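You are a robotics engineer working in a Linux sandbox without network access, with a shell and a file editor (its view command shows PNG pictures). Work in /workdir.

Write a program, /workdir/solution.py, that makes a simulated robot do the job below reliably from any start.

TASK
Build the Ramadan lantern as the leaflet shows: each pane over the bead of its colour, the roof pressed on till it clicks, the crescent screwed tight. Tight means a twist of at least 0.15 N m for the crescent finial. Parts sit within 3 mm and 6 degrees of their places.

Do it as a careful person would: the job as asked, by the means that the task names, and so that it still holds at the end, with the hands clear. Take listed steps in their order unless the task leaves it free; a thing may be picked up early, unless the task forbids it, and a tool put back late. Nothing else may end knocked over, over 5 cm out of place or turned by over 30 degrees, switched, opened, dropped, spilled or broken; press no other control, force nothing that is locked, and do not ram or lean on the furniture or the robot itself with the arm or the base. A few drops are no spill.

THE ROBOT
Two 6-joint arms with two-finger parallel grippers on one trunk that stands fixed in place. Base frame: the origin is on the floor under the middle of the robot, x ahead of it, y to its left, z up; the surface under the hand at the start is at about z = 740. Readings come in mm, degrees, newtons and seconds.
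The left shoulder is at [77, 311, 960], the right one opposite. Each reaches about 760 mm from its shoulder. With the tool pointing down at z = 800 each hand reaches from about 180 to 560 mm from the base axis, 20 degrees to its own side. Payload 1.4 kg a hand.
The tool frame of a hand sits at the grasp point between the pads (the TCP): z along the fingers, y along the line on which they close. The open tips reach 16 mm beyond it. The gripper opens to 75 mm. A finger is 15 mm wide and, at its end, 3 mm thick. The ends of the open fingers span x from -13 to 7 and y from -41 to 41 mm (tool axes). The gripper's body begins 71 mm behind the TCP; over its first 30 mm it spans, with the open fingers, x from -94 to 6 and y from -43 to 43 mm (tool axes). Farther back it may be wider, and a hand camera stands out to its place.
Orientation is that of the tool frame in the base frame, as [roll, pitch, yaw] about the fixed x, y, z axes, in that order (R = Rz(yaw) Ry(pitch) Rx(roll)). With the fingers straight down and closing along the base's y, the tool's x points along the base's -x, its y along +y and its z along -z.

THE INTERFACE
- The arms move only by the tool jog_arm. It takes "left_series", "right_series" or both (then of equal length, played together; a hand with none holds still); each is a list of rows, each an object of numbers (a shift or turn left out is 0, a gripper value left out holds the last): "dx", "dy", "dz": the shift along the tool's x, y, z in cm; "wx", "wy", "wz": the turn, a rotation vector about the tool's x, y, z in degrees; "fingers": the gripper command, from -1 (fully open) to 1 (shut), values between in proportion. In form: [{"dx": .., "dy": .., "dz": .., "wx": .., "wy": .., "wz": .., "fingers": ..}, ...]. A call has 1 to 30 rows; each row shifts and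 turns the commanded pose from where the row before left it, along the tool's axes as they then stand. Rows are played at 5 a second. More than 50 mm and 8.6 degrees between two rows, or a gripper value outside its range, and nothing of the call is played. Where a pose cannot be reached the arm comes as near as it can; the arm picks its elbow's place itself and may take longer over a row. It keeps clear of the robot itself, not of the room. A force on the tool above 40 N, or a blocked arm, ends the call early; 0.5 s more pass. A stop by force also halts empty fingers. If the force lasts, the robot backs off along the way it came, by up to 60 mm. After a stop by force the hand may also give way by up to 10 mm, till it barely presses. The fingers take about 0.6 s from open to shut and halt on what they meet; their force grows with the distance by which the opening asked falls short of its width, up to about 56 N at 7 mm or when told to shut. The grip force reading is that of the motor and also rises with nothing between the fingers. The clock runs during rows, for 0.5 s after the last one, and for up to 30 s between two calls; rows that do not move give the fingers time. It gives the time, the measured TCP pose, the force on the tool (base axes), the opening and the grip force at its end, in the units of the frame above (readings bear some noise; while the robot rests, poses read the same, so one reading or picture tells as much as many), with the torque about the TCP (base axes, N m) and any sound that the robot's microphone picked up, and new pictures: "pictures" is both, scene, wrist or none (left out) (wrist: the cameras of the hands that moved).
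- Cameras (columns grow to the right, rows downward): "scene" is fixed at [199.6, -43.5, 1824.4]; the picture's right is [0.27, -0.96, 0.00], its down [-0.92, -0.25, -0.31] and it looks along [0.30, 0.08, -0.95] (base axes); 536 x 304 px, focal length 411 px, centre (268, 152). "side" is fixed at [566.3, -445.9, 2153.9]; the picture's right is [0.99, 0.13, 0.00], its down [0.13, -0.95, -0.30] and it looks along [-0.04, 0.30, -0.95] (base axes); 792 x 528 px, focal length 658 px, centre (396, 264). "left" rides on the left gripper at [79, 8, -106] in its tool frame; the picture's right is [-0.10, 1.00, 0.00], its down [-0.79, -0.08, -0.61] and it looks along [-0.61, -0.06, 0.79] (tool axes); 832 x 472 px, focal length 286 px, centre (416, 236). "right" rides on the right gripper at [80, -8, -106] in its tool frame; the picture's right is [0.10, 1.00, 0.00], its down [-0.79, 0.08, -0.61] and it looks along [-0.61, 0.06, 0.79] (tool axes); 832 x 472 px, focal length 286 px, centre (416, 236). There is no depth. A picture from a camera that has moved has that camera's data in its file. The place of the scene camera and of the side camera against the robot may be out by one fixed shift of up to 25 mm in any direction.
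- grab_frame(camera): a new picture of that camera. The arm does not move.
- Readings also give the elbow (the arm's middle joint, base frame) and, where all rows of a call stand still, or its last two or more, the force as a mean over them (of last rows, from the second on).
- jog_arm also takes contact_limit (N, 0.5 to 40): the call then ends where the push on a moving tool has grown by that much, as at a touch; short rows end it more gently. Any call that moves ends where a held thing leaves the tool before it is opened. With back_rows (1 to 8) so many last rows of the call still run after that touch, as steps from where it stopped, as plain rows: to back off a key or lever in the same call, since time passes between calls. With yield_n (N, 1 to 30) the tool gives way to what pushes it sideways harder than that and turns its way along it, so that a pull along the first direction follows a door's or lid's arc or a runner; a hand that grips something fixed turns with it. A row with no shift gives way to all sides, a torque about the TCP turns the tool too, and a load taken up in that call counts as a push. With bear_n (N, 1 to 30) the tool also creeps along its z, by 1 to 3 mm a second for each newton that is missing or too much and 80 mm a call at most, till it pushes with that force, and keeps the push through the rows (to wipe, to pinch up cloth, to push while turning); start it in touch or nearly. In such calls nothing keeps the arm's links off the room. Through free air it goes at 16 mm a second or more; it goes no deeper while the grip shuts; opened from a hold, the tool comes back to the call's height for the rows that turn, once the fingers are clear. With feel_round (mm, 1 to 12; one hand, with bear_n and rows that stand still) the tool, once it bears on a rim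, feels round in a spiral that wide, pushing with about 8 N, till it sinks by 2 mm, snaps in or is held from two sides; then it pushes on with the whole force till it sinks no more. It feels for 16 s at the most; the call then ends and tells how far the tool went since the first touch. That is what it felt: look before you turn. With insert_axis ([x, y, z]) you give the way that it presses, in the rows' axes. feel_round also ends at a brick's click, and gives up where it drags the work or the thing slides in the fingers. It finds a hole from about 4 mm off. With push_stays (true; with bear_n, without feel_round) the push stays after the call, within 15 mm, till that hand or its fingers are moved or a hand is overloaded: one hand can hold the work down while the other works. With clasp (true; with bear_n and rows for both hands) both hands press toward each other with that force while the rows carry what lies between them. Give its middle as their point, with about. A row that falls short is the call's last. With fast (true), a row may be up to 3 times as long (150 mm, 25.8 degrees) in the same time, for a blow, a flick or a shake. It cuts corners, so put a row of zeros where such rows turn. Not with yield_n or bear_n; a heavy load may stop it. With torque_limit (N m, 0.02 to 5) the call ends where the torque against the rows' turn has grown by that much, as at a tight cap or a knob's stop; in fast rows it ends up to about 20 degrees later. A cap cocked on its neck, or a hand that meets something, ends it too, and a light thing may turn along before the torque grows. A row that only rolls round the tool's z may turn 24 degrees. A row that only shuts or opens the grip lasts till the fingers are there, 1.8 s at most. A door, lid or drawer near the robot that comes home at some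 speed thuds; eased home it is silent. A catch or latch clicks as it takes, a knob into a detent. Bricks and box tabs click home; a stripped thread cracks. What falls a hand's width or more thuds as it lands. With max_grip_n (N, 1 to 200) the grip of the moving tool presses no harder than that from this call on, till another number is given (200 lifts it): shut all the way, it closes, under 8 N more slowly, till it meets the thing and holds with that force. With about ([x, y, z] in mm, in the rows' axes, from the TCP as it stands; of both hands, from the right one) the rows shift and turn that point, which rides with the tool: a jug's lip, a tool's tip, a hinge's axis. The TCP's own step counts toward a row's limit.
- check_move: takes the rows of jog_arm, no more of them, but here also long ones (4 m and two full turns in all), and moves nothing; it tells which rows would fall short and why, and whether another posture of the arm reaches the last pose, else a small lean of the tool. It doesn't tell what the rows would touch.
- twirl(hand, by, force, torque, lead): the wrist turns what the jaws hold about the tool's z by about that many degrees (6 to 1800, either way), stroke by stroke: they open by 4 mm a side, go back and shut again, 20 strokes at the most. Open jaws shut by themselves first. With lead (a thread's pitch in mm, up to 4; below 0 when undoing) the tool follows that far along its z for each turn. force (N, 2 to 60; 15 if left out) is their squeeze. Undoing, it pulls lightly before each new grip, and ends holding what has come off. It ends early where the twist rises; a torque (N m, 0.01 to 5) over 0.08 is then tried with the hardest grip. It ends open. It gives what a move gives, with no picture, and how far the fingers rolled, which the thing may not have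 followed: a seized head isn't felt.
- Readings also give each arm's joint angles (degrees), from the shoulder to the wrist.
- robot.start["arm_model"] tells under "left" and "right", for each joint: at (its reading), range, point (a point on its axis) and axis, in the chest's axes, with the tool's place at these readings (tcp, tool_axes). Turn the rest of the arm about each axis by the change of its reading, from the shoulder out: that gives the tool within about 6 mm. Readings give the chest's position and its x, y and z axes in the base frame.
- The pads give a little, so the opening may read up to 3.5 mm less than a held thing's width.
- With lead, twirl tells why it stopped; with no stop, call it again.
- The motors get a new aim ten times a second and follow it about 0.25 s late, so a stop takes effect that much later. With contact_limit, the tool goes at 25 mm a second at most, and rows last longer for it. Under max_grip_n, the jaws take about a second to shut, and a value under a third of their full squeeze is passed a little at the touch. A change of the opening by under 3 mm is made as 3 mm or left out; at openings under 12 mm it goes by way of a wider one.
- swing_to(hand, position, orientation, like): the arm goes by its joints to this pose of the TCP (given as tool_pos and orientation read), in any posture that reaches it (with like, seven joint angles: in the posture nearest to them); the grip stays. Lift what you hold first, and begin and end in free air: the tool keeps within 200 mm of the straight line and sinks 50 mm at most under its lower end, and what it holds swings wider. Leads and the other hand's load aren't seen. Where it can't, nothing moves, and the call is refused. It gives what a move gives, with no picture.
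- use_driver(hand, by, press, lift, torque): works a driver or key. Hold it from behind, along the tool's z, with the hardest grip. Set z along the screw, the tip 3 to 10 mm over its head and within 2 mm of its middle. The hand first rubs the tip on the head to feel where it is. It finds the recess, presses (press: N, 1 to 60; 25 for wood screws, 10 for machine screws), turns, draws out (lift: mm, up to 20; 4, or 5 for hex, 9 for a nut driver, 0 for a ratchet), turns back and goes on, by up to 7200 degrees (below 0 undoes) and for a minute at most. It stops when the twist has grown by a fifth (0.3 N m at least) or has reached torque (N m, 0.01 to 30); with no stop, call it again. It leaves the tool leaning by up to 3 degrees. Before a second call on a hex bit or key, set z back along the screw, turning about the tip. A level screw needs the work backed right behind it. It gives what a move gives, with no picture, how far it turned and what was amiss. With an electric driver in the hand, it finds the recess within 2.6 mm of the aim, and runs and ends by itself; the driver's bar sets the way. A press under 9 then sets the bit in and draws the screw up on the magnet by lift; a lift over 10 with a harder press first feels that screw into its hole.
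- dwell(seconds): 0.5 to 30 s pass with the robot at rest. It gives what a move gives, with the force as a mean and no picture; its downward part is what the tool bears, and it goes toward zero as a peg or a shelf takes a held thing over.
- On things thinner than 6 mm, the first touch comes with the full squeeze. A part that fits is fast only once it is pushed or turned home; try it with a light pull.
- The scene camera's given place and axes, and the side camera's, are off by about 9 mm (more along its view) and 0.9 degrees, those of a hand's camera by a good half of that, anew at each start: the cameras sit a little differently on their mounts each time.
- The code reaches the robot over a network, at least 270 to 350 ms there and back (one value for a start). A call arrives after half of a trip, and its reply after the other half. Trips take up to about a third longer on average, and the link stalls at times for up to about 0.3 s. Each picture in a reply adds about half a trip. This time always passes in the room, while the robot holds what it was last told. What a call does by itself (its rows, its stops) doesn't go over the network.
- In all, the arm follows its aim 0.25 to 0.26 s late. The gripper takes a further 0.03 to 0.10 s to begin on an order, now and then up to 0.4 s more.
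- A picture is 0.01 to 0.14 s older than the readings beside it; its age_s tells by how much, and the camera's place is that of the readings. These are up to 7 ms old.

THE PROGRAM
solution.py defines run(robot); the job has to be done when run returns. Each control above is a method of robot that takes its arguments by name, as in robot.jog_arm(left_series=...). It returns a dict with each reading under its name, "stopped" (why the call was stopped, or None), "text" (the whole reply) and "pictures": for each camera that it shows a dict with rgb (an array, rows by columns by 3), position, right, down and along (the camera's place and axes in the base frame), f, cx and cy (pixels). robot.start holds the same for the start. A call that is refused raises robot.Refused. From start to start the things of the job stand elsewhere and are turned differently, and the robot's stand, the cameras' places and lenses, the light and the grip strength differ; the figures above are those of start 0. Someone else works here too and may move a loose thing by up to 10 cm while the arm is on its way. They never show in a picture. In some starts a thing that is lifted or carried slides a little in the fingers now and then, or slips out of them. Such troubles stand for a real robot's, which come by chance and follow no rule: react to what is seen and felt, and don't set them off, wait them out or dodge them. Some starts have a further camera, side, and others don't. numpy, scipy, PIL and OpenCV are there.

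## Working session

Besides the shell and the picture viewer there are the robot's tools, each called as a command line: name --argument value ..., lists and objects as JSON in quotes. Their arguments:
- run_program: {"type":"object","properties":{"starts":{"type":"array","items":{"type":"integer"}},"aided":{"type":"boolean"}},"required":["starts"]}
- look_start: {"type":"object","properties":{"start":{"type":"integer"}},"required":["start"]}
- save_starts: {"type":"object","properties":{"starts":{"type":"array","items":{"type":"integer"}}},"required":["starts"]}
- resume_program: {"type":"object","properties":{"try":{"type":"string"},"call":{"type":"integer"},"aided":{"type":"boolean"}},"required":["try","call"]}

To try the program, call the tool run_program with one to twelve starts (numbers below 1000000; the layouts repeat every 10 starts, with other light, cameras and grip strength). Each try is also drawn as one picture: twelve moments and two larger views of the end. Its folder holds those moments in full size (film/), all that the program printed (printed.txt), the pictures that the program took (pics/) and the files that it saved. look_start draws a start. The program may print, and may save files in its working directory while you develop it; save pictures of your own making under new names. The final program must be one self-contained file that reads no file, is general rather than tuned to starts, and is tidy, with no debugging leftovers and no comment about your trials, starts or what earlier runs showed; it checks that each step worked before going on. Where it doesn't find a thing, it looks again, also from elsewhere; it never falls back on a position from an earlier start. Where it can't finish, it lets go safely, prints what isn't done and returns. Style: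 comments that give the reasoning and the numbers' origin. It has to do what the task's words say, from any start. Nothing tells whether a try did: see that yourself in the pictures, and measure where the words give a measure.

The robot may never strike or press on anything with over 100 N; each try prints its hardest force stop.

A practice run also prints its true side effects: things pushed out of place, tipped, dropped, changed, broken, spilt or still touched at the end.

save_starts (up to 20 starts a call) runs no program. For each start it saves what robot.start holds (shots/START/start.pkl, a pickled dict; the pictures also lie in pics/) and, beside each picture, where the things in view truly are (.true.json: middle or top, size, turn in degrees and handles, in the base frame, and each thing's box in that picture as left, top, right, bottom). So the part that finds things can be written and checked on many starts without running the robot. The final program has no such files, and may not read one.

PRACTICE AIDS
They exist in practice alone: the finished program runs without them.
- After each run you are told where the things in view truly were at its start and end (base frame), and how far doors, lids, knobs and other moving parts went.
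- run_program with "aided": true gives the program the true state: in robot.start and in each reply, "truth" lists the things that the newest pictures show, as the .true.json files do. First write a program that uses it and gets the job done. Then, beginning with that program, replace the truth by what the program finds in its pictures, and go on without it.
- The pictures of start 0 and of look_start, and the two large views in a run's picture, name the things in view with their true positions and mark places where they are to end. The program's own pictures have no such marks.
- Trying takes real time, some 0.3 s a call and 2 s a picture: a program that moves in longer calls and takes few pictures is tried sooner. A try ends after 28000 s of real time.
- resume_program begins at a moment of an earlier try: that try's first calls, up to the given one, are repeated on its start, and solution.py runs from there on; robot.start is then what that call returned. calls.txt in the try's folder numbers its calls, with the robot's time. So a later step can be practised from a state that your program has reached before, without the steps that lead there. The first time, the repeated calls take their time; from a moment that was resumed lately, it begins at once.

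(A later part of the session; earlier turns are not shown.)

```bash
cd /workdir/dev; cat src/c_vision.py src/d_arm.py
```

```text
# ---------------------------------------------------------------- vision

# score: the share of the expected edges that are there, 0 to 1; count: how many edge points were in view;
# info: the inverse covariance of the pose, for steps in the thing's own axes.
Fit = namedtuple('Fit', 'pose score count info')
NO_FIT = Fit(None, 0.0, 0, None)
FAR_EDGE = 690  # beyond this x the arms take nothing, and the leaflet's drawings and the groceries begin


def best_fit(fits):
    return max(fits, key=lambda fit: fit.score, default=NO_FIT)


def colour_cast(rgb):
    """How much too red and too yellow a wrist picture is. The gripper, dark at its foot, serves as a grey card."""
    height, width, _ = rgb.shape
    patch = np.log(cv2.blur(rgb[height * 7 // 10:, width * 3 // 8:width * 5 // 8].astype(np.float32), (5, 5)) + 4)
    r, g, b = np.median(patch[patch.sum(2) <= np.median(patch.sum(2))], axis=0)
    # It reads 0.07 and 0.24 under the room's lamps; brighter things take on four fifths of a change in that.
    return 0.8 * (r - g - 0.07), 0.8 * ((r + g) / 2 - b - 0.24)


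class View:
    """One wrist picture, with the camera's pose and the things known to stand in the way."""

    def __init__(self, picture, camera, cast=(0, 0)):
        self.rgb = picture['rgb']
        self.f = picture['f']
        self.centre = np.array([picture['cx'], picture['cy']]) - 0.5
        self.camera = camera
        self.blockers = []  # (shape, pose)
        self.maps = {}
        # Logarithms make an edge as strong in shadow as in light; the offset keeps dark grain down.
        # Brass on wood differs more in hue than in brightness, so two colour channels join in.
        r, g, b = np.moveaxis(np.log(cv2.GaussianBlur(self.rgb.astype(np.float32), (0, 0), 0.6) + 18), 2, 0)
        self.tones = np.dstack([(r + g + b) / 3, 1.4 * (r - g), 1.2 * ((r + g) / 2 - b)])
        # Ratios of the channels hardly change with the light. The bounds lie midway between the materials;
        # wood, at up to 0.5 in redness and 0.45 of its yellowness, falls between brass and copper.
        # Glass lets its ground shine through: green turns olive over wood.
        r, g, b = np.moveaxis(np.log(cv2.GaussianBlur(self.rgb.astype(np.float32), (0, 0), 1.0) + 4), 2, 0)
        red, yellow = r - g - cast[0], (r + g) / 2 - b - cast[1]
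        self.paints = np.array([(red > 0.6) & (red > 0.75 * yellow),
                                (red < np.clip(0.35 * yellow - 0.33, -0.33, -0.08)) & (yellow > -0.3), yellow < -0.3,
                                (yellow > 0.85) & (red > -0.1) & (red < 0.37 * yellow),
                                (red > 0.57) & (red > 0.42 * yellow) & (red < 0.75 * yellow),
                                (abs(red - 0.08) < 0.15) & (abs(yellow - 0.25) < 0.35) & (g > 3.7)])

    def pixels(self, local):
        return local[..., :2] / local[..., 2:] * self.f + self.centre

    def shows(self, points):
        """Which base-frame points are in the picture with nothing known in front of them."""
        local = apply(inverse(self.camera), points)
        u = self.pixels(local)
        shown = (local[:, 2] > 15) & (u > 2).all(1) & (u < np.array(self.rgb.shape[1::-1]) - 3).all(1)
        for shape, T in self.blockers:
            back = inverse(T)
            shown[shown] = ~shape.hides(apply(back, self.camera[:3, 3]), apply(back, points[shown]), 1.0)
        return shown

    def edges(self, shape, T, solid=True):
        """The visible edge points of a shape at pose T: own coordinates, pixels, pixel normals and tones."""
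        seen = inverse(self.camera) @ T
        eye = inverse(seen)[:3, 3]
        marks = shape.edges(eye)
        marks = marks[self.shows(apply(T, marks[:, 0]))]
        if solid:
            marks = marks[~shape.hides(eye, marks[:, 0], -0.25)]
        return (marks[:, 0], *self.project(seen, marks), marks[:, 2])

    def project(self, seen, marks):
        u = self.pixels(apply(seen, marks[:, 0]))
        run = self.pixels(apply(seen, marks[:, 0] + 0.1 * marks[:, 1])) - u
        return u, np.c_[-run[:, 1], run[:, 0]] / (np.linalg.norm(run, axis=1)[:, None] + 1e-9)

    def colours(self, shape, T):
        """For each spot of a shape that is in view: whether the picture has its colour there."""
        spots = shape.spots[self.shows(apply(T, shape.spots[:, :3]))]
        seen = inverse(self.camera) @ T
        spots = spots[~shape.hides(inverse(seen)[:3, 3], spots[:, :3], -0.25)]
        column, row = np.rint(self.pixels(apply(seen, spots[:, :3]))).astype(int).T
        return self.paints[spots[:, 3].astype(int), row, column]

    def share(self, shape, T):
        matches = self.colours(shape, T)
        return matches.sum() / max(len(matches), 4)

    def clutter(self, spot, radius):
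        """The share of a patch of the table that is hidden or differs in hue from the rest of it."""
        points = np.array([apply(shift(*spot) @ rz(a), [r, 0, 0]) for r in np.linspace(8, radius, 6) for a in range(0, 360, 15)])
        shown = self.shows(points)
        if shown.mean() < 0.5:
            return 1.0
        column, row = np.rint(self.pixels(apply(inverse(self.camera), points[shown]))).astype(int).T
        hues = self.tones[row, column, 1:]
        return float((np.linalg.norm(hues - np.median(hues, axis=0), axis=1) > 0.3).mean() + 0.1 * (1 - shown.mean()))

    def peaks(self, u, normals, tones, reach):
        """The four strongest edges along each normal: offsets in pixels and strengths from 0 to 1."""
        offsets = np.arange(-reach - 1, reach + 1.01, 0.5)
        across = u[:, None] + offsets[:, None] * normals[:, None]
        profile = 0
        for along in (-1.5, 0, 1.5):
            at = (across + along * normals[:, None, ::-1] * [1, -1]).astype(np.float32)
            profile = profile + cv2.remap(self.tones, at, None, cv2.INTER_CUBIC, borderMode=cv2.BORDER_REPLICATE) / 3
        change = profile[:, 2:] - profile[:, :-2]
        slope = np.where(tones.any(1)[:, None], np.einsum('nkj,nj->nk', change, tones), np.linalg.norm(change, axis=2))
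        before, here, after = slope[:, :-2], slope[:, 1:-1], slope[:, 2:]
        tops = np.where((here > before) & (here >= after) & (here > 0), here, 0)
        best = np.argsort(-tops, 1)[:, :4]
        tops, before, here, after = (np.take_along_axis(v, best, 1) for v in (tops, before, here, after))
        between = 0.25 * (before - after) / np.minimum(before - 2 * here + after, -1e-6)
        return offsets[2:-2][best] + between, tops ** 2 / (tops ** 2 + 0.07 ** 2)  # grain stays under 0.07

    def fit(self, shape, guess, spread=4.0, doubt=(10, 10, 10, 4, 4, 4), solid=True, pivot=np.eye(4)):
        """Pulls a shape onto the picture's edges, first from spread pixels away, then from ever nearer.

        doubt is how far the guess may be out, as a step in the axes of a pivot that is fixed to the thing.
        """
        scaled = np.array([amounts(inverse(pivot) @ step(x / 10) @ pivot) * 10 / doubt for x in np.eye(6)])
        T, prior = guess, scaled @ scaled.T
        for sigma in np.geomspace(spread, 0.9, 2 + int(2.2 * math.log(spread))):
            points, u, normals, tones = self.edges(shape, T, solid)
            if len(points) < 12:
                return NO_FIT
            offsets, strengths = self.peaks(u, normals, tones, max(3, round(2.5 * sigma)))
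            for _ in range(4):
                seen = inverse(self.camera) @ T
                local = apply(seen, points)
                gaps = offsets - ((self.pixels(local) - u) * normals).sum(1)[:, None]
                pull = strengths * np.exp(-0.5 * (gaps / sigma) ** 2)
                total = pull.sum(1)
                error, weight = (pull * gaps).sum(1) / (total + 1e-9), total / (total + 0.2)
                rate = np.c_[normals, -(normals * local[:, :2]).sum(1) / local[:, 2]]
                rate = rate * (self.f / local[:, 2:]) @ seen[:3, :3]
                # Neighbouring points err together, so each counts for a quarter.
                jacobian = np.c_[rate, np.radians(np.cross(points, rate))] / (2 * sigma)
                info = jacobian.T @ (jacobian * weight[:, None])
                drive = jacobian.T @ (weight * error) / (2 * sigma) - prior @ amounts(inverse(guess) @ T)
                T = T @ step(np.linalg.solve(info + prior, drive))
        return Fit(T, float(np.minimum(pull.max(1) / 0.8, 1).mean()), len(points), info)

    def refit(self, shape, guess, doubt, good, tries):
        """Fits from the guess and, unless that is good, from poses scattered within the doubt about its middle."""
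        best, dice = self.fit(shape, guess, 4, doubt), np.random.default_rng(0)
        for _ in range(tries):
            if best.score > good:
                break
            start = guess @ about(shape.middle, step(dice.normal(0, 0.6, 6) * doubt))
            best = best_fit([best, self.fit(shape, start, 8, doubt)])
        return best

    def edge_map(self, tone):
        """For 16 directions and at half size: how much more a pixel lies near such an edge than its surroundings."""
        if tone not in self.maps:
            smooth = cv2.GaussianBlur(self.tones, (0, 0), 0.8)
            gx, gy = (cv2.Sobel(smooth, cv2.CV_32F, *order) / 8 for order in ((1, 0), (0, 1)))
            maps = []
            for a in np.arange(16) * math.pi / 8:
                across, along = gx * math.cos(a) + gy * math.sin(a), gy * math.cos(a) - gx * math.sin(a)
                if any(tone):
                    slope = across @ np.float32(tone) - abs(along @ np.float32(tone))
                else:
                    slope = np.linalg.norm(across, axis=2) - np.linalg.norm(along, axis=2)
                slope = np.maximum(slope, 0) ** 2
                near = cv2.dilate(slope / (slope + 0.05 ** 2), np.ones((3, 3)))[::2, ::2]
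                near = cv2.GaussianBlur(near, (0, 0), 0.8) - 0.8 * cv2.blur(near, (15, 15))
                maps.append(np.pad(near[1:-1, 1:-1], 1))
            self.maps[tone] = np.array(maps)
        return self.maps[tone]

    def search(self, shape, stances, around, radius, keep=8):
        """Likely poses of a shape: each stance (a pose with its middle over the origin) is slid over the table.

        Its outline is worked out once for each 60 mm square that has its colour, then only shifted in the picture.
        """
        back, found = inverse(self.camera), []
        slides = np.mgrid[-30:30:2.5, -30:30:2.5].reshape(2, -1).T
        squares = 60.0 * np.arange(-round(radius / 60), round(radius / 60) + 1)
        paint = np.pad(self.paints[int(shape.spots[0, 3]), 2:-2, 2:-2], 2)[::2, ::2]

        def gather(maps, layers, u, moves):
            at = np.rint(u / 2).astype(np.int32)
            column, row = (np.clip(at[:, k, None] + moves[:, k], 0, maps.shape[-1 - k] - 1) for k in (0, 1))
            return maps.ravel()[(layers * maps.shape[-2] + row) * maps.shape[-1] + column].sum(0)

        for x, y in ((around[0] + x, around[1] + y) for x in squares for y in squares if math.hypot(x, y) < radius + 42):
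            middle = apply(shift(x, y) @ stances[0], shape.middle)
            local = apply(back, middle + np.c_[slides, np.zeros(len(slides))])
            if local[:, 2].min() < 40:
                continue
            moves = np.rint((self.pixels(local) - self.pixels(apply(back, middle))) / 2).astype(np.int32)
            free = None
            for stance in stances:
                seen = back @ shift(x, y) @ stance
                eye, spots = inverse(seen)[:3, 3], shape.spots[shape.spots[:, 3] == shape.spots[0, 3], :3]
                spots = spots[~shape.hides(eye, spots, -0.25)]
                painted = gather(paint, 0, self.pixels(apply(seen, spots)), moves) / max(len(spots), 4)
                if painted.max() < 0.35:
                    continue
                if free is None:
                    free = self.shows(apply(self.camera, local)) & (apply(self.camera, local)[:, 0] < FAR_EDGE)
                if not free.any():
                    break
                marks = shape.edges(eye)
                marks = marks[::1 + len(marks) // 200]
                marks = marks[~shape.hides(eye, marks[:, 0], -0.25)]
                u, normals = self.project(seen, marks)
                bins = np.rint(np.arctan2(normals[:, 1], normals[:, 0]) * 8 / math.pi).astype(np.int32)[:, None] % 16
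                total = 0
                for tone in set(map(tuple, marks[:, 2])):
                    some = (marks[:, 2] == tone).all(1)
                    total = total + gather(self.edge_map(tone), bins[some], u[some], moves)
                total = free * (total / max(len(marks), 30) + 0.1) * np.minimum(painted, 0.7)
                found.append((total.max(), shift(*slides[total.argmax()] + (x, y)) @ stance))
        return [T for _, T in sorted(found, key=lambda entry: -entry[0])[:keep]]


# ---------------------------------------------------------------- one arm

# Link sizes from robot.start["arm_model"]: the shoulder stands 20 off the first axis, the forearm is
# bent by 13.76 degrees, and the TCP lies 44.5 beside the last axis.
SHOULDER_OUT, UPPER_ARM, FOREARM, FOREARM_BEND, WRIST, HAND, TCP_ASIDE = 20, 264, 252.2, 13.76, 74, 166.1, 44.5
JOINT_MIDDLES, JOINT_SPANS = np.array([0, 30, 0, 0, 0, 0]), np.array([120, 88, 165, 88, 88, 118])
# Friction leaves each joint about this far behind its command (degrees, command less reading at rest).
FRICTION = np.array([0.22, 0.52, 0.46, 0.33, 0.28, 0.26])
STIFFNESS = np.array([80, 80, 80, 10, 10, 10])  # N m per radian, from the force and the lag when pressing
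OPEN = 75.0
# The corners of the gripper's body, from the task, and of the camera's housing.
BULK = np.array([*itertools.product((-94, -44, 6), (-43, 0, 43), (-71, -101)),
                 *apply(shift(80, 0, -106) @ ry(-37.6), list(itertools.product((-24, 24), (-32, 0, 32), (-30, 4))))])


PAD = np.array([(-7, 0, 15), (5, 0, 15), (0, 0, 8), (0, 0, 0)])  # points between the pads, from the tips to the TCP


def fingers(width):
    """Points on both fingers: first the eight corners of their tips, then some along their slanting edges."""
    outline = [(6, 0, 16), (-8, 0, 16), (6, 3, 16), (-8, 3, 16)]
    for z in range(-8, -60, -10):
        outline += [(0.66 * z - 18, 4, z), (9, 3, z), (9, 3 - 0.3 * z, z)]
    return np.array([(x, side * (y + width / 2), z) for x, y, z in outline for side in (1, -1)])


def off_stand(T):
    """How far the hand at T is ahead of the bound at which check_move begins to warn of the robot's body."""
    x, _, z = apply(T, BULK).T
    return (x + np.maximum(z - 900, 0)).min() - 150


class Arm:
    """Moves one hand by its true pose.

    Joints here are heading, shoulder, elbow, wrist pitch, wrist yaw and roll, with the same signs for both arms.
    """

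    def __init__(self, robot, side):
        self.robot, self.side = robot, side
        self.left = 1 if side == 'left' else -1
        self.base = np.array([60.6, 300.0 * self.left, 960.0])
        right, along = unit([-0.0975 * self.left, 0.995, 0]), unit([-0.609, -0.0597 * self.left, 0.791])
< truncated 83 characters >t, -106.5])
        self.errors = np.zeros(9)                   # see flex()
        self.lag = np.array([-FRICTION, FRICTION])  # command less reading after a turn backward, and forward
        self.sightings, self.casts = [], []
        self.part = None                            # what it holds
        self.gripped = self.held = None             # that part's pose in the tool's axes: as taken, and as last seen
        self.heard = ''
        self.read(robot.start)
        self.aim = self.reading

    # -- kinematics

    def pose_of(self, q):
        T = shift(*self.base) @ rz(q[0]) @ shift(SHOULDER_OUT) @ ry(q[1]) @ shift(0, 0, UPPER_ARM)
        T = T @ ry(q[2] - FOREARM_BEND) @ shift(0, 0, FOREARM) @ ry(q[3] + FOREARM_BEND) @ shift(0, 0, WRIST)
        return T @ rx(-q[4]) @ rz(q[5]) @ shift(TCP_ASIDE, 0, HAND)

    def joints_of(self, T):
        """The joints for a tool pose, and by how much the arm could stretch farther."""
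        wrist = apply(T, [-TCP_ASIDE, 0, -HAND]) - self.base
        local = rz(-heading(wrist)) @ T
        yaw = math.degrees(math.asin(clamp(local[1, 2])))
        pitch = math.atan2(local[0, 2], local[2, 2]) % (2 * math.pi)
        out = math.hypot(*wrist[:2]) - SHOULDER_OUT - WRIST * math.sin(pitch)
        up = wrist[2] - WRIST * math.cos(pitch)
        bend = math.acos(clamp((out ** 2 + up ** 2 - UPPER_ARM ** 2 - FOREARM ** 2) / (2 * UPPER_ARM * FOREARM)))
        lean = math.atan2(out, up) - math.atan2(FOREARM * math.sin(bend), UPPER_ARM + FOREARM * math.cos(bend))
        shoulder, elbow, pitch = math.degrees(lean), math.degrees(bend) + FOREARM_BEND, math.degrees(pitch)
        roll = heading((rx(yaw) @ ry(-pitch) @ local)[:, 0])
        q = np.array([heading(wrist), shoulder, elbow, pitch - shoulder - elbow, yaw, roll])
        return q, UPPER_ARM + FOREARM - math.hypot(out, up)

    def flex(self, q, errors):
        """True less read joints: an offset each, and a give that grows with gravity's lever."""
        upper, fore, hand = np.sin(np.radians([q[1], q[1] + q[2] - FOREARM_BEND, q[1] + q[2] + q[3]]))
        levers = np.array([0.6 * upper + 0.45 * fore + 0.15 * hand, 0.75 * fore + 0.25 * hand, hand])
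        return errors[:6] + np.array([0, *errors[6:] * (levers - 0.6), 0, 0])

    def true_pose(self, q, errors=None):
        return self.pose_of(q + self.flex(q, self.errors if errors is None else errors))

    def joints_for(self, T):
        """What the joints read when the tool truly stands at T."""
        q = self.joints_of(T)[0]
        return q - self.flex(q - self.flex(q, self.errors), self.errors)

    def room(self, T):
        """What is left at a true pose to the nearest limit: mm of stretch, degrees of a joint or mm to the stand."""
        q, stretch = self.joints_of(T)
        return min(stretch - 4, (JOINT_SPANS - abs(q - self.flex(q, self.errors) - JOINT_MIDDLES)).min(), off_stand(T))

    def ease(self, T):
        """How well a pose suits the arm; below zero it is out of reach."""
        room = self.room(T)
        return room if room < 2 else min(room, 20) * (1 - abs(self.joints_of(T)[0][4:]).sum() / 500)

    def jacobian(self, point, q):
        """How a point given in the tool's axes moves, in mm for a degree of each joint."""
        return np.array([apply(self.true_pose(q + d), point) - apply(self.true_pose(q - d), point) for d in np.eye(6) / 2]).T

    def big_joints(self, point, offset, q):
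        """The step of the three big joints that moves a point of the tool by an offset."""
        rates = self.jacobian(point, q)[:, :3]
        return np.r_[np.linalg.solve(rates.T @ rates + np.eye(3), rates.T @ offset), 0, 0, 0]

    def nearest(self, T):
        """The joint readings for a true pose. Where a joint cannot go that far, the TCP still keeps its place."""
        q, low, high = self.joints_for(T), JOINT_MIDDLES - JOINT_SPANS - 1.0, JOINT_MIDDLES + JOINT_SPANS + 1.0
        low[2] = FOREARM_BEND + 12  # short of the stretched elbow, where the arm's own solver falters
        if (np.clip(q, low, high) != q).any():
            for _ in range(5):
                q = np.clip(q, low, high)
                q += self.big_joints(ZERO, (T - self.true_pose(q))[:3, 3], q)
        return np.clip(q, low, high)

    @property
    def tool(self):
        return self.true_pose(self.q)

    @property
    def command(self):
        return self.joints_of(self.aim)[0]

    # -- talking to the robot

    def read(self, reply):
        roll, pitch, yaw = reply[self.side + '_orientation']
        self.reply = reply
        self.reading = shift(*reply[self.side + '_tool_pos']) @ rz(yaw) @ ry(pitch) @ rx(roll)
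        self.q = self.joints_of(self.reading)[0]  # finer than the joint readings, which are rounded
        self.width = reply[self.side + '_width']
        self.heard += ' '.join(line for line in reply['text'].splitlines() if 'heard' in line)

    def regain_aim(self):
        """Rows are steps from the commanded pose, so where that is in doubt it is set anew to the measured one."""
        self.aim = self.reading
        if 'now the measured' not in self.reply['text']:
            with contextlib.suppress(self.robot.Refused):
                self.read(self.robot.swing_to(hand=self.side, position=self.reply[self.side + '_tool_pos'],
                                              orientation=self.reply[self.side + '_orientation']))

    def play(self, commands, width=None, **options):
        """Sends joint commands as rows, 30 to a call. Returns whether a limit given in the options ended them."""
        for first in range(0, len(commands), 30):
            rows, aim = [], self.aim
            for pose in map(self.pose_of, commands[first:first + 30]):
                x = amounts(inverse(aim) @ pose) / [10, 10, 10, 1, 1, 1]
                rows.append(dict(zip(('dx', 'dy', 'dz', 'wx', 'wy', 'wz'), map(float, x))))
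                aim = pose
            if width is not None:
                rows[0]['fingers'] = 1 - 2 * float(width) / OPEN
            sent = {name: value for name, value in options.items() if first + 30 >= len(commands) or name != 'pictures'}
            try:
                self.read(self.robot.jog_arm(**{self.side + '_series': rows}, **sent))
            except self.robot.Refused as refusal:
                raise Failed(str(refusal)) from refusal
            self.aim = aim
            trouble = self.reply['stopped'] or ('out of reach' in self.reply['text'] and 'the arm fell short')
            if trouble:
                self.regain_aim()
                if 'amount asked' in trouble:
                    return True
                raise Failed(trouble)
            if self.part and self.width < self.part.width - 8:
                raise Failed('it slipped out of the fingers')
        return False

    def bridge(self, command, least=1):
        """Rows from the present command to this one; a row takes 50 mm and 8.6 degrees at most."""
        x = amounts(inverse(self.aim) @ self.pose_of(command))
        return list(np.linspace(self.command, command, 1 + least + int(max(norm(x[:3]) / 40, norm(x[3:]) / 7)))[1:])

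    def follow(self, path, pace=1.0, **options):
        """Runs through a fine list of joint readings, leading each joint by its lag."""
        path = np.array([self.q, *path])
        poses = [self.pose_of(q) for q in path]
        moves = np.array([amounts(inverse(a) @ b) for a, b in zip(poses, poses[1:])])
        # A row is filled to about three quarters; the rest is left for the lead.
        cost = np.maximum(np.linalg.norm(moves[:, :3], axis=1) / 34, np.linalg.norm(moves[:, 3:], axis=1) / 6.5)
        along = np.r_[0, np.cumsum(cost / pace + 1e-6)]
        # Slower rows at both ends keep the soft arm from swinging.
        speeds = np.r_[0.45, np.ones(max(0, math.ceil(along[-1] - 0.75))), 0.3]
        times = np.r_[0, np.cumsum(speeds)] / speeds.sum() * along[-1]
        rows = np.array([np.interp(times, along, joint) for joint in path.T]).T
        lead, commands, aim = np.clip(self.command - self.q, *self.lag), [], self.aim
        for before, after in zip(rows, rows[1:]):
            lead = np.where(abs(after - before) > 0.02, np.where(after > before, *self.lag[::-1]), lead)
            commands += self.bridge(after + lead)
            self.aim = self.pose_of(commands[-1])
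        self.aim = aim
        stopped = self.play(commands + commands[-1:] * ('pictures' in options), **options)
        if not stopped and pace > 0.35:  # slower moves may end in touch; the others tell how far gravity drags
            missed = np.where(np.ptp(path, axis=0) > 1.5, path[-1] - self.q, 0)
            self.lag += 0.3 * np.clip(missed, -0.6, 0.6)
        return stopped

    def go(self, *targets, **options):
        """Straight lines through true tool poses; the wrist turns by its joints, so it never winds up."""
        path, q, points = [], self.q, self.points()
        for target in targets:
            if self.room(target) < -1:
                raise Failed('a pose is out of reach')
            start, end = self.true_pose(q), self.joints_for(target)
            lows = [apply(T, points)[:, 2].min() for T in (start, target)]
            for f in np.linspace(0, 1, 13)[1:-1]:
                T = self.true_pose(q + f * (end - q))
                T[:3, 3] = (start + f * (target - start))[:3, 3]
                # As the hand turns, none of its corners may dip or swing toward the stand.
                T[2, 3] += max(0, np.interp(f, (0, 1), lows) - apply(T, points)[:, 2].min())
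                T[0, 3] += max(0, -1 - off_stand(T))
                path.append(self.nearest(T))
            path.append(end)
            q = end
        return self.follow(path, **options)

    def hold(self, **options):
        self.play([self.command], **options)

    def nudge(self, point, offset):
        """Moves a point of the tool a few mm by the three big joints alone, as the wrist's float in their friction.

        The step counts from the readings, so against something firm it builds up little force.
        """
        move = self.big_joints(point, offset, self.q)
        turning, way = abs(move) > 0.05, (move > 0).astype(int)
        aim = self.q + move
        self.play(self.bridge(np.where(turning, aim + self.lag[way, range(6)], self.command), 2))
        self.lag[way, range(6)] += np.where(turning, 0.45 * np.clip(aim - self.q, -0.5, 0.5), 0)
        self.lag = self.lag.mean(0) + np.outer([-1, 1], np.clip((self.lag[1] - self.lag[0]) / 2, 0.08, 0.9))

    def settle(self, point, target, within=0.7):
        """Brings a point of the tool onto a target in free air; its height matters less."""
        for _ in range(6):
            error = target - apply(self.tool, point)
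            error[2] -= np.clip(error[2], -1, 1)
            if norm(error) < within:
                return
            self.nudge(point, error)

    def sink(self, point, target):
        """Lowers a point of the tool in steps, steering it over the target. Returns how far above that it ends."""
        lag, gaps = self.lag.copy(), []
        for _ in range(16):
            error = target - apply(self.tool, point)
            gaps.append(-error[2])
            if gaps[-1] < 0.8 or (len(gaps) > 3 and gaps[-4] - gaps[-1] < 1.2):
                break
            self.nudge(point, np.clip(error - 0.5 * UP, [-2, -2, -3], 2))
        self.lag = lag  # what was learnt in touch does not hold in free air
        return gaps[-1]

    def press(self, point, force):
        """Builds up a force at a point of the tool by commanding each joint as far ahead as its spring needs."""
        torque = np.degrees(self.jacobian(point, self.q)).T @ force / 1000
        self.play(self.bridge(self.q + self.lag.mean(0) + np.degrees(torque / STIFFNESS), 3))

    def let_go(self, width):
        self.part = None
        self.hold(width=width)

    def check_load(self):
        """Gives the fingers time to shut. If the part is gone they open again, as they may have caught it by a stud."""
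        self.read(self.robot.dwell(seconds=1.5))
        if self.width < self.part.width - 8:
            self.let_go(self.part.opening)

    def points(self):
        """Points all round the hand and its load, in the tool's axes."""
        load = apply(self.held, self.part.shape.marks[::4, 0]) if self.part else ZERO[None]
        return np.r_[BULK, fingers(OPEN), load]

    # -- the hand's camera

    def view(self):
        """The newest picture from where the hand stands, taking one if the last reply had none."""
        if self.side not in (self.reply.get('pictures') or {}):
            self.reply['pictures'] = self.robot.grab_frame(camera=self.side)['pictures']
        picture = self.reply['pictures'][self.side]
        self.casts.append(colour_cast(picture['rgb']))
        view = View(picture, self.tool @ self.mount, np.median(self.casts, axis=0))
        view.blockers.append((hand_shape(self.width), self.tool))
        return view

    def find_camera(self):
        """The camera sits up to a centimetre off its given place; the fingers in its picture tell where."""
        for width in (50, 30, None):
            view, hand = self.view(), hand_shape(self.width)
            view.blockers = []
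            starts = [shift(x, y, z) for x in (-4, 4) for y in (-5, 0, 5) for z in (-5, 5)]
            fit = best_fit(view.fit(hand, self.tool @ s, 8, (6, 6, 6, 0.4, 0.4, 0.4), solid=False) for s in starts)
            if fit.score > 0.7:
                self.mount = inverse(fit.pose) @ view.camera
                return
            self.hold(width=width)
        print(f'The {self.side} fingers do not show clearly; going by the given place of their camera.')

    def calibrate(self, seen, info, group):
        """Refits the joints' errors with one more sighting of the frame, which stands level on the table.

        seen is its pose against the camera; sightings of one group show it at the same place.
        """
        noise = np.linalg.inv(info + 1e-6 * np.eye(6)) + np.diag([1, 1, 1, 0.06, 0.06, 0.06])
        self.sightings.append((self.q, self.mount @ seen, np.linalg.cholesky(np.linalg.inv(noise)).T, group))
        places = {g: self.true_pose(q) @ T for q, T, _, g in self.sightings}

        def misfit(x):
            out = [x[:9] / [0.5, 2, 2, 2.5, 2.5, 2.5, 1.5, 1.5, 1.5]]  # the task gives 2 to 6 degrees in all
            for q, T, weight, g in self.sightings:
                dx, dy, yaw = x[9:].reshape(-1, 3)[list(places).index(g)]
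                level = shift(places[g][0, 3] + dx, places[g][1, 3] + dy, TABLE) @ rz(heading(places[g][:, 0]) + yaw)
                out.append(weight @ amounts(inverse(level) @ self.true_pose(q, x[:9]) @ T))
            return np.concatenate(out)

        self.errors = least_squares(misfit, np.r_[self.errors, np.zeros(3 * len(places))], loss='soft_l1',
                                    f_scale=2, ftol=1e-3).x[:9]
```

```bash
cd /workdir/dev; sed -n 1,420p src/e_job.py
```

```text
# ---------------------------------------------------------------- the parts

ROUND = tuple(range(0, 360, 15))


def stances(shape, height, yaws=(0,), tilts=(0,), rolls=(0,)):
    """Poses of a shape with its middle over the origin, so high above the table."""
    return [shift(0, 0, TABLE + height) @ rz(yaw) @ ry(tilt) @ rz(roll) @ shift(*-shape.middle)
            for yaw in yaws for tilt in tilts for roll in rolls]


@dataclass(eq=False)
class Part:
    shape: Shape
    side: int               # 1 or -1: whether it is looked for on the left or on the right first
    rests: list             # (shape as it shows, stances, doubt): first as it is laid out, then as it may fall
    grips: tuple            # the TCP's height on it, best first
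    width: float            # what the fingers read on it
    opening: float
    force: float
    pitches: tuple          # of the tool against its axis, as suit it best; 180 is straight down
    entry: float            # its foot's height in the lantern where it first has to fit
    sure: float = 0.65      # the least score of a fit that is trusted; the plainer the shape, the more it needs
    bite: float = 9         # how far below that it is surely in
    fence: float = 0        # the height in the lantern that the fingertips must stay above
    turns: tuple = ROUND    # about its axis, that leave it the same
    sides: tuple = ROUND    # from which it can be gripped


# The boards are 12 thick. Loose parts lie on them, beside them or across an edge, so they are sought at half that.
LOOSE = (8, 8, 8, 20, 20, 25)
CANDLE_PART = Part(CANDLE, 1, [(HELD_UP_CANDLE, stances(CANDLE, 55), (8, 8, 8, 4, 4, 1)),
                               (CANDLE, stances(CANDLE, 16, ROUND, (90,)) + stances(CANDLE, 30, ROUND[::2], (65,)), LOOSE)],
                   grips=(76,), width=19.5, opening=44, force=15, pitches=(160,), entry=46, sure=0.75)
# A pane is taken by the upper corners of its rim, which stand over the posts till it is three quarters in.
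PANE_PARTS = {colour: Part(pane, 1, [(RACKED_PANES[colour], stances(pane, 63, range(0, 180, 12)), (8, 8, 8, 4, 4, 8)),
                                     (pane, stances(pane, 8, ROUND, (90,), (90,)) + stances(pane, 30, ROUND, (65,), (90,))
                                      + stances(pane, 48, ROUND, (35,), (90,)), LOOSE)],
                           grips=(100, 84), width=51, opening=68, force=20, pitches=(155,), entry=POST_TOP, sure=0.6,
                           fence=POST_TOP + 3, turns=(0, 180), sides=(90, 270)) for colour, pane in PANES.items()}
ROOF_PART = Part(ROOF, -1, [(ROOF, stances(ROOF, 65, range(0, 60, 8)), (15, 15, 15, 8, 8, 8)),
                            (ROOF, stances(ROOF, 32, ROUND, (118,), (0, 30)), LOOSE)],
                 grips=(58,), width=46.5, opening=70, force=200, pitches=(165,), entry=POST_TOP, bite=5, turns=ROUND[::4])
DOME_PART = Part(DOME, -1, [(DOME, stances(DOME, 29) + stances(DOME, 29, ROUND[::3], (21,)), (8, 8, 8, 12, 12, 1)),
                            (DOME, stances(DOME, 31, ROUND[::2], (70, 110, 150)), (8, 8, 8, 20, 20, 1))],
                 grips=(19,), width=55.5, opening=75, force=25, pitches=(150,), entry=ROOF_SEAT + STUD_TIP)
FINIAL_PART = Part(FINIAL, -1, [(FINIAL, stances(FINIAL, 15, range(0, 360, 20), (90, 112), (0, 55, 90, 125)), LOOSE),
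                                (FINIAL, stances(FINIAL, 33, ROUND[:12:2]), LOOSE)],
                   grips=(8,), width=23.6, opening=46, force=40, pitches=(110, 250), entry=ROOF_SEAT + STUD_TIP)


# ---------------------------------------------------------------- the job

CLUTTER = TABLE + 130  # nothing that is laid out stands higher than the frame's posts
RAILS = TABLE + 32     # the top of the panes' rack
# Where the left arm looks for things; the right arm's places mirror them. The table stands between two walls,
# so none of them takes the wrist farther out than the hands are at the start.
STATIONS = ((490, 330), (520, 400), (500, 150), (320, 220), (350, 380), (590, 300), (420, 0))
# Here, with one face toward the left shoulder, that arm reaches all six faces and both arms reach the crescent.
WORKPLACE = shift(303, 18, TABLE) @ rz(40)
LIFT, HOVER = 35, 20  # clear of the rack's slots, which are 20 deep; and over the place where a part enters
SECOND_AIMS = ((0, 0), (0, 0), (1.6, 0), (-1.6, 0), (0, 1.4), (0, -1.4), (3, 0), (-3, 0))


def outlook(target, distance, azimuth, elevation):
    """The tool pose whose camera sees a point from so far, in the part of its picture that the fingers leave free."""
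    return shift(*target) @ rz(azimuth) @ ry(90 + elevation) @ shift(0, 0, -distance) @ ry(17) @ shift(-80, 0, 106)


def higher(T, rise):
    return shift(0, 0, rise) @ T


def end_over(part, pose):
    return pose @ about(part.shape.middle, ry(180))


class Job:
    def __init__(self, robot):
        self.left, self.right = Arm(robot, 'left'), Arm(robot, 'right')
        self.arm = self.right            # the one at work; the other is parked
        self.lantern = copy.copy(FRAME)  # grows as parts are put on
        self.top = POST_TOP
        self.frame = None                # where the lantern stands
        self.stand = 0                   # counts its moves
        self.beads = np.zeros((3, 3))    # how often each pair of faces showed each colour
        self.last_place = None           # where the part in work was last known to be
        self.spilt = set()               # the kinds of which one may have fallen
        self.lay = None                  # how it lay when it was taken
        self.neighbours = []             # (shape, pose) of what stands near a fallen part

    # -- getting about

    def raised(self, T, height):
        """T with hand and load above a height, drawn back and tipped as far as the arm needs to reach that."""
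        arm, points = self.arm, self.arm.points()
        if apply(T, points)[:, 2].min() > height:
            return T
        outward, q, ways = unit([*(T[:2, 3] - arm.base[:2]), 0]), arm.joints_of(T)[0], []
        for eased in (1, 0.85, 0.7, 0.4):  # a wrist near its limits is straightened on the way
            start = axes(*arm.pose_of(q * [1, 1, 1, 1, eased, eased])[:3, :3].T, T[:3, 3])
            for back, tip in itertools.product((0, 40, 80, 130), (0, 10, -15, 20, -30, 30, 45)):
                way = shift(*-outward * back) @ about(T[:3, 3], turn(*np.cross(outward, UP) * tip)) @ start
                ways.append(higher(way, height - apply(way, points)[:, 2].min()))
                if arm.room(ways[-1]) > 4:
                    return ways[-1]
        return max(ways, key=arm.room)

    def travel(self, target, **options):
        """Goes up, across and down to a pose."""
        height = CLUTTER
        if self.frame is not None:
            line = np.linspace(self.arm.tool[:2, 3], target[:2, 3], 20)
            if np.linalg.norm(line - self.frame[:2, 3], axis=1).min() < 220:  # the hand reaches 130 about its TCP
                height = max(height, TABLE + self.top)
        self.arm.go(self.raised(self.arm.tool, height + 18), self.raised(target, height + 18), target, **options)

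    def park(self):
        self.travel(shift(260, 1.2 * self.arm.base[1], 1030) @ ry(160))

    def use(self, arm):
        if arm is not self.arm:
            self.park()
            self.arm = arm

    def gap(self, T, points=BULK):
        """How near the hand's body at T, and further points of the tool, come to the lantern and the neighbours."""
        gaps = [np.inf]
        for shape, pose in self.neighbours + [(self.lantern, self.frame)] * (self.frame is not None):
            seen = inverse(pose) @ T
            if norm((T - pose)[:2, 3]) < 300:
                gaps += [shape.gaps(apply(seen, points)).min(), BODY.gaps(apply(inverse(seen), shape.points())).min()]
        return min(gaps)

    def view(self):
        """The newest picture of the arm at work; a part in its fingers is measured in it."""
        arm, view = self.arm, self.arm.view()
        if arm.part:
            # It may have slid down, or swung about the line of the grip.
            starts = [higher(arm.tool @ ry(swung) @ arm.gripped, -slid) for slid in (0, 8) for swung in (0, -7, 7, -16, 16, -28, 28)]
            fits = [view.fit(arm.part.shape, T, 5, (1.5, 1.5, 1.5, 2, 5, 3), pivot=inverse(T) @ arm.tool) for T in starts]
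            fit = best_fit(f for f in fits if f.count > 0.7 * fits[0].count)
            if fit.score < fits[0].score + 0.05:
                fit = fits[0]
            if fit.score > 0.5:
                arm.held = inverse(arm.tool) @ fit.pose
                if fit is not fits[0]:
                    arm.gripped = arm.held
            log('held', fit.score, fit.count, fit is fits[0], amounts(arm.held @ inverse(arm.gripped)))
            view.blockers.append((arm.part.shape, arm.tool @ arm.held))
        return view

    def look_at(self, point, distance, azimuth=0.0, elevation=55):
        """Takes a picture of a point, as nearly from the side asked as reach and the things about allow."""
        arm, points = self.arm, self.arm.points()
        changes = sorted(itertools.product((0, 30, 60, 100, 150), (0, -12, 12, -24, 24, 35), (0, 0.3, 0.6, 1)),
                         key=lambda change: change[0] / 60 + abs(change[1]) / 12 + change[2] * (abs(azimuth) + 1) / 20)
        for farther, steeper, less in changes:
            T = outlook(point, distance + farther, heading(point - arm.base) + azimuth * (1 - less), elevation + steeper)
            if arm.part:  # the load fills the picture's middle
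                T = T @ shift(0, 0.4 * distance * arm.left, 0)
            if arm.room(T) > 6 and apply(T, points)[:, 2].min() > CLUTTER + 10 and self.gap(T, points) > 30:
                self.travel(T, width=None if arm.part else 6, pictures='wrist')
                return self.view()
        return None

    # -- the frame

    def level(self, T):
        """A seen pose of the lantern stood upright on the table. Its top, where the work is, keeps its place."""
        return shift(*apply(T, self.top * UP)[:2], TABLE) @ rz(heading(T[:, 0]))

    def find_lantern(self, view, guess, radius=120):
        """The lantern in a picture: at the guess, or else wherever it has been moved within the radius."""
        fit = view.refit(self.lantern, guess, (8, 8, 8, 2, 2, 3), good=0.72, tries=4)
        if fit.score < 0.72 or fit.count < 100:
            poses = view.search(self.lantern, stances(FRAME, POST_TOP / 2, range(0, 60, 6)), guess[:2, 3], radius)
            fits = [view.fit(self.lantern, T, 6, (20, 20, 20, 5, 5, 6)) for T in poses]
            found = best_fit(f for f in fits if f.count > 150 and angle(f.pose[:3, 2], UP) < 10)
            if found.score > max(0.64, fit.score + 0.05):
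                # Its edges look the same every 60 degrees; beads and panes tell the faces apart.
                turns = [found.pose @ rz(a) for a in range(0, 360, 60)]
                pose = max(turns, key=lambda T: view.colours(self.lantern, T).sum() - angle(T[:3, 0], guess[:3, 0]) / 90)
                fit = view.fit(self.lantern, pose, 1.5)
        log('lantern', fit.score, fit.count, '' if fit.pose is None else show(fit.pose))
        if fit.score < 0.6 or fit.count < 100:
            return NO_FIT
        if self.frame is not None and norm(fit.pose[:2, 3] - self.frame[:2, 3]) > 25:
            self.moved()
        self.frame = self.level(fit.pose)
        return fit

    def follow_lantern(self, view):
        """The lantern's pose as a near picture shows it. With little of it in view, its last place counts for much."""
        fit = view.fit(self.lantern, self.frame, 4, (3.5, 3.5, 2.5, 0.8, 0.8, 1.5), pivot=shift(0, 0, self.top))
        log('follow', fit.score, fit.count, '' if fit.pose is None else show(fit.pose))
        if fit.count < 100:
            return fit.pose if fit.score > 0.65 else self.frame
        if fit.score < 0.65:
            stand, fit = self.stand, self.find_lantern(view, self.frame)
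            if fit.pose is None:
                self.seek_lantern()
            if fit.pose is None or stand != self.stand:
                raise Failed('the lantern is not where it was')
        self.frame = self.level(fit.pose)
        return fit.pose

    def moved(self):
        self.stand += 1
        self.beads[:] = 0

    def seek_lantern(self):
        """Looks for the lantern from well above, first where it last stood, then all over the table's middle."""
        places = [] if self.frame is None else [self.frame[:2, 3]]
        for place in places + [(490, -50), (380, -50), (480, -200), (480, 120), (330, -150), (580, -50)]:
            point = np.array([*place, TABLE + 60])
            view = self.look_at(point, 380, 0, 50)
            guess = shift(*place, TABLE) if self.frame is None else self.frame
            if view and self.find_lantern(view, guess, 200).score > 0.64:
                return
        raise Failed('the lantern frame was not found')

    def sight(self, azimuth, elevation, distance):
        """One more view of the frame, to learn the arm's errors and the beads' colours."""
        arm, view = self.arm, self.look_at(apply(self.frame, FRAME.middle), distance, azimuth, elevation)
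        fit = self.find_lantern(view, self.frame) if view else NO_FIT
        if fit.pose is None:
            return self.seek_lantern()
        view.blockers.append((self.lantern, fit.pose))
        for face, colour in itertools.product(range(6), range(3)):
            self.beads[face % 3, colour] += view.share(bead(GLASS[colour]), fit.pose @ rz(60 * face))
        seen = inverse(view.camera) @ fit.pose
        arm.calibrate(seen, fit.info, self.stand)
        self.frame = self.level(arm.tool @ arm.mount @ seen)
        log('errors', arm.errors, show(arm.tool @ arm.mount @ seen))

    def astray(self):
        """How far the frame stands from the workplace, and the turn that it lacks."""
        return norm((WORKPLACE - self.frame)[:3, 3]), wrap(heading(WORKPLACE[:, 0]) - heading(self.frame[:, 0]), 60)

    def draw_frame(self):
        """Pulls the frame by a post to the workplace.

        The fingers close across one face, between its outer lip and the next face's inner one. That is
        the post's narrowest width, 15, so it does not twist in them.
        """
        arm, pull = self.arm, (WORKPLACE - self.frame)[:3, 3]
        goal = shift(*pull) @ self.frame @ rz(self.astray()[1])

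        def merit(grasp):
            T = self.frame @ grasp
            return min(arm.room(T), arm.room(higher(T, 45)), arm.room(goal @ grasp), self.gap(T), 12) \
                - 0.1 * angle(pull, T[:3, 3] - apply(self.frame, 112 * UP)) - 0.1 * angle(T[:3, 2], -UP)

        grasp = max((rz(face) @ shift(x, 49.5, 112) @ rz(way) @ ry(pitch) for face in range(0, 360, 60)
                     for x in (27, -27) for way in (0, 180) for pitch in range(135, 171, 5)), key=merit)
        log('merit', merit(grasp))
        self.travel(higher(self.frame @ grasp, 45), width=42, pictures='wrist')
        target = self.follow_lantern(self.view()) @ grasp
        arm.go(higher(target, 35), pace=0.4)
        arm.settle(ZERO, target[:3, 3] + 35 * UP, 2)
        arm.go(target, pace=0.3)
        arm.hold(width=0, max_grip_n=200)
        try:
            if not 11 < arm.width < 19:
                raise Failed('the post was missed')
            held, end = inverse(arm.tool) @ self.frame, goal @ inverse(self.frame) @ arm.tool
            # Pulled flat, so high up, it would tip; an upward pull takes load off its leading edge.
            arm.go(higher(arm.tool, 12), higher(end, 12), pace=0.34)
            arm.go(end, pace=0.2)
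            self.frame = self.level(arm.tool @ held)
        finally:
            self.moved()
            arm.let_go(42)
            arm.go(higher(arm.tool, 45))

    def bring_frame(self):
        for leeway in (1, 1, 1.5, 2):
            if (np.abs(self.astray()) < leeway * np.array([20, 12])).all():
                return
            with self.retrying('bringing the frame near'):
                self.draw_frame()
            self.sight(0, 55, 280)

    def set_up_frame(self):
        """Finds the frame, brings it in reach and returns the first of the two opposite faces for each colour."""
        self.use(self.right)
        self.seek_lantern()
        for view in ((0, 50, 300), (-45, 45, 280), (40, 60, 280)):
            self.sight(*view)
        self.bring_frame()
        for view in ((-60, 45, 280), (50, 65, 260), (10, 35, 300)):
            self.sight(*view)
        self.use(self.left)
        for count, view in enumerate(((0, 50, 330), (60, 45, 280), (-50, 65, 260), (20, 70, 230)) * 2):
            self.sight(*view)
            totals = sorted((self.beads[order, range(3)].sum(), order) for order in itertools.permutations(range(3)))
            if count >= 3 and totals[-1][0] > totals[-2][0] + 1.5:
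                log('beads', self.beads.round(1).tolist())
                return dict(zip(GLASS, totals[-1][1]))
        raise Failed('the beads could not be told apart')

    # -- finding a part

    def matches(self, view, rests, place, radius, known=None):
        """All fits of a part near a place, scored by edges and colour; known is a pose that it was seen in before."""
        for shape, poses, doubt in rests:
            starts = view.search(shape, poses, place, radius, 12)
            if known is not None and min(angle(T[:3, 2], known[:3, 2]) for T in poses) < 40:
                starts += [known, *view.search(shape, [shift(*-np.array(place)) @ known], place, radius, 1)]
            for fit in (view.fit(shape, T, 6, doubt) for T in starts):
                middle = apply(fit.pose, shape.middle) if fit.count >= 45 else None
                if middle is not None and TABLE - 25 < middle[2] < TABLE + 100 and norm((middle - self.frame[:3, 3])[:2]) > 70:
                    yield fit._replace(score=fit.score * min(1, view.share(shape, fit.pose) / 0.45) * min(1, fit.count / 70)
                                       - (known is not None) * max(0, norm(middle[:2] - place) - 25) / 100)

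    def survey(self, views, middle):
        """Notes the parts that stand round a fallen one, so that the hand keeps clear of them."""
        self.neighbours, middles = [], [middle]
        for view, part in itertools.product(views, (*PANE_PARTS.values(), CANDLE_PART, ROOF_PART, DOME_PART)):
            for fit in self.matches(view, part.rests[:1], middle[:2], 150):
                place = apply(fit.pose, part.shape.middle)
                if fit.score > part.sure and min(norm(place - other) for other in middles) > 20:
                    self.neighbours.append((part.shape, fit.pose))
                    middles.append(place)
        log('neighbours', [(shape.name, show(T)) for shape, T in self.neighbours])

    def spot(self, view, part, place, radius, fallen, known=None):
        """The part's best fit in a picture."""
        view.blockers.append((self.lantern, self.frame))
        fits = list(self.matches(view, part.rests[:1 + fallen], place, radius, known))
        # Of two panes the nearer one comes first: it can be gripped more steeply, as the nearer face needs.
        good = [fit for fit in fits if fit.score > 0.8 and known is None and part.fence]
        if good:
            nearest = min(norm(fit.pose[:3, 3] - self.arm.base) for fit in good)
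            fits = [fit for fit in good if norm(fit.pose[:3, 3] - self.arm.base) < nearest + 20]
        fit = best_fit(fits)
        if fit.score > 0 and (part.fence or part is CANDLE_PART):
            fit = fit._replace(pose=self.right_way_up(view, part, fit.pose, known))
        log('spot', part.shape.name, fit.score, fit.count, '' if fit.pose is None else show(fit.pose))
        return fit

    def right_way_up(self, view, part, pose, known):
        """A pane's top is whichever end is higher; a fallen candle's is where the wick shows."""
        def merit(T):
            if part.fence or abs(T[2, 2]) > 0.9:
                return T[2, 2]
            wick = view.fit(WICK, T, 1.5, (0.5, 0.5, 0.5, 0.2, 0.2, 0.2))
            log('wick', wick.score, wick.count)
            return (wick.score if wick.count else 0.4) + (0 if known is None else 0.15 * T[:3, 2] @ known[:3, 2])

        return max(pose, end_over(part, pose), key=merit)

    def hunt(self, part):
        """Searches the table till a nearer look confirms the part. The arm that found it is then the one at work."""
        hint = self.last_place
        side = part.side if hint is None else hint[1]
        if hint is not None:
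            self.spilt.add(part)
        for turn_round, arm in enumerate((self.left, self.right)[::1 if side > 0 else -1] * 2):
            self.use(arm)
            fallen = part in self.spilt or turn_round > 1
            for place in [hint] * (hint is not None and turn_round == 0) + [(x, y * arm.left) for x, y in STATIONS]:
                far = self.look_at(np.array([*place, TABLE + 30]), 330)
                fit = self.spot(far, part, place, 240, fallen) if far else NO_FIT
                if fit.score > part.sure - 0.15:
                    middle = apply(fit.pose, part.shape.middle)
                    near = self.look_at(middle, 220, 0, 60)
                    if near:
                        fit = self.spot(near, part, middle[:2], 0, fallen, fit.pose)
                    if fit.score > part.sure:
                        if fallen:
                            self.survey(filter(None, (near, far)), apply(fit.pose, part.shape.middle))
                        return fit.pose
        raise Lost('it was not found')

    # -- choosing a grasp

    def release(self, part, seat, held):
        """How well the arm manages to put a part in a seat, and how far above the seat it lets go."""
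        T, hand = self.frame @ seat @ inverse(held), np.r_[BULK, fingers(part.opening)[8:], fingers(part.width)[8:]]
        entering = self.arm.ease(higher(T, part.entry + HOVER - seat[2, 3]))
        least = max(0, part.fence - apply(seat @ inverse(held), fingers(part.width))[:, 2].min())
        # A pane that is 25 in slides down its grooves by itself, but the less it falls the better.
        for rise in np.arange(least, max(least + 1, part.fence - seat[2, 3] - 28), 16):
            merit = min(entering, self.arm.ease(higher(T, rise)), 20 - 0.3 * (rise - least))
            if merit > 0:
                merit = min(merit, 2 * self.gap(higher(T, rise), hand) - 6)
            if merit > 3 or entering < 0:
                break
        return merit, rise

    def best_turn(self, part, seat, held):
        """Of the turns in which the part fits its seat, the one that the arm manages best, and how well."""
        return max(((self.release(part, seat @ rz(a), held)[0], seat @ rz(a)) for a in part.turns), key=lambda entry: entry[0])

    def grasps(self, part, pose, like):
        """The grasps that the arm can make on a part where it lies: their ease and cost, and the grasp in its axes."""
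        arm, hand, shut = self.arm, np.r_[BULK, fingers(part.opening)], fingers(part.width)
        floor = apply(pose, part.shape.marks[:, 0])[:, 2].min()
        first = heading(pose[2]) if part.turns is ROUND else 0  # a round part can be gripped dead level
        for grip, side, pitch in itertools.product(part.grips, part.sides, range(50, 311, 5)):
            grasp = shift(0, 0, grip) @ rz(first + side) @ ry(pitch)
            T = pose @ grasp
            if T[2, 2] > -0.6:
                continue
            # The tips reach 16 beyond the TCP, so on a low part the hand stays back.
            back = max(0, (floor + (0 if part.fence else 1.5) - apply(T, shut)[:, 2].min()) / -T[2, 2])
            T, grasp = T @ shift(0, 0, -back), grasp @ shift(0, 0, -back)
            if apply(T, BULK)[:, 2].min() < max(RAILS + 4, T[2, 3] + 10) or arm.room(T) < 2:
                continue
            if part.shape.gaps(apply(grasp, PAD)).min() > 2.5 or part.shape.gaps(apply(grasp, np.r_[BULK, shut[8:]])).min() < 0:
                continue
            gap = min(self.gap(higher(T, rise), hand) for rise in (0, 45, 90))
            cost = 0.15 * min(abs(pitch - best) for best in part.pitches) + 0.4 * back + 4 * part.grips.index(grip)
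            cost += 0.6 * max(0, 18 - gap)  # things seen from another posture may be a centimetre off
            if like is not None:
                cost += 0.1 * min(30, norm(amounts(inverse(like) @ T)[3:]))
```

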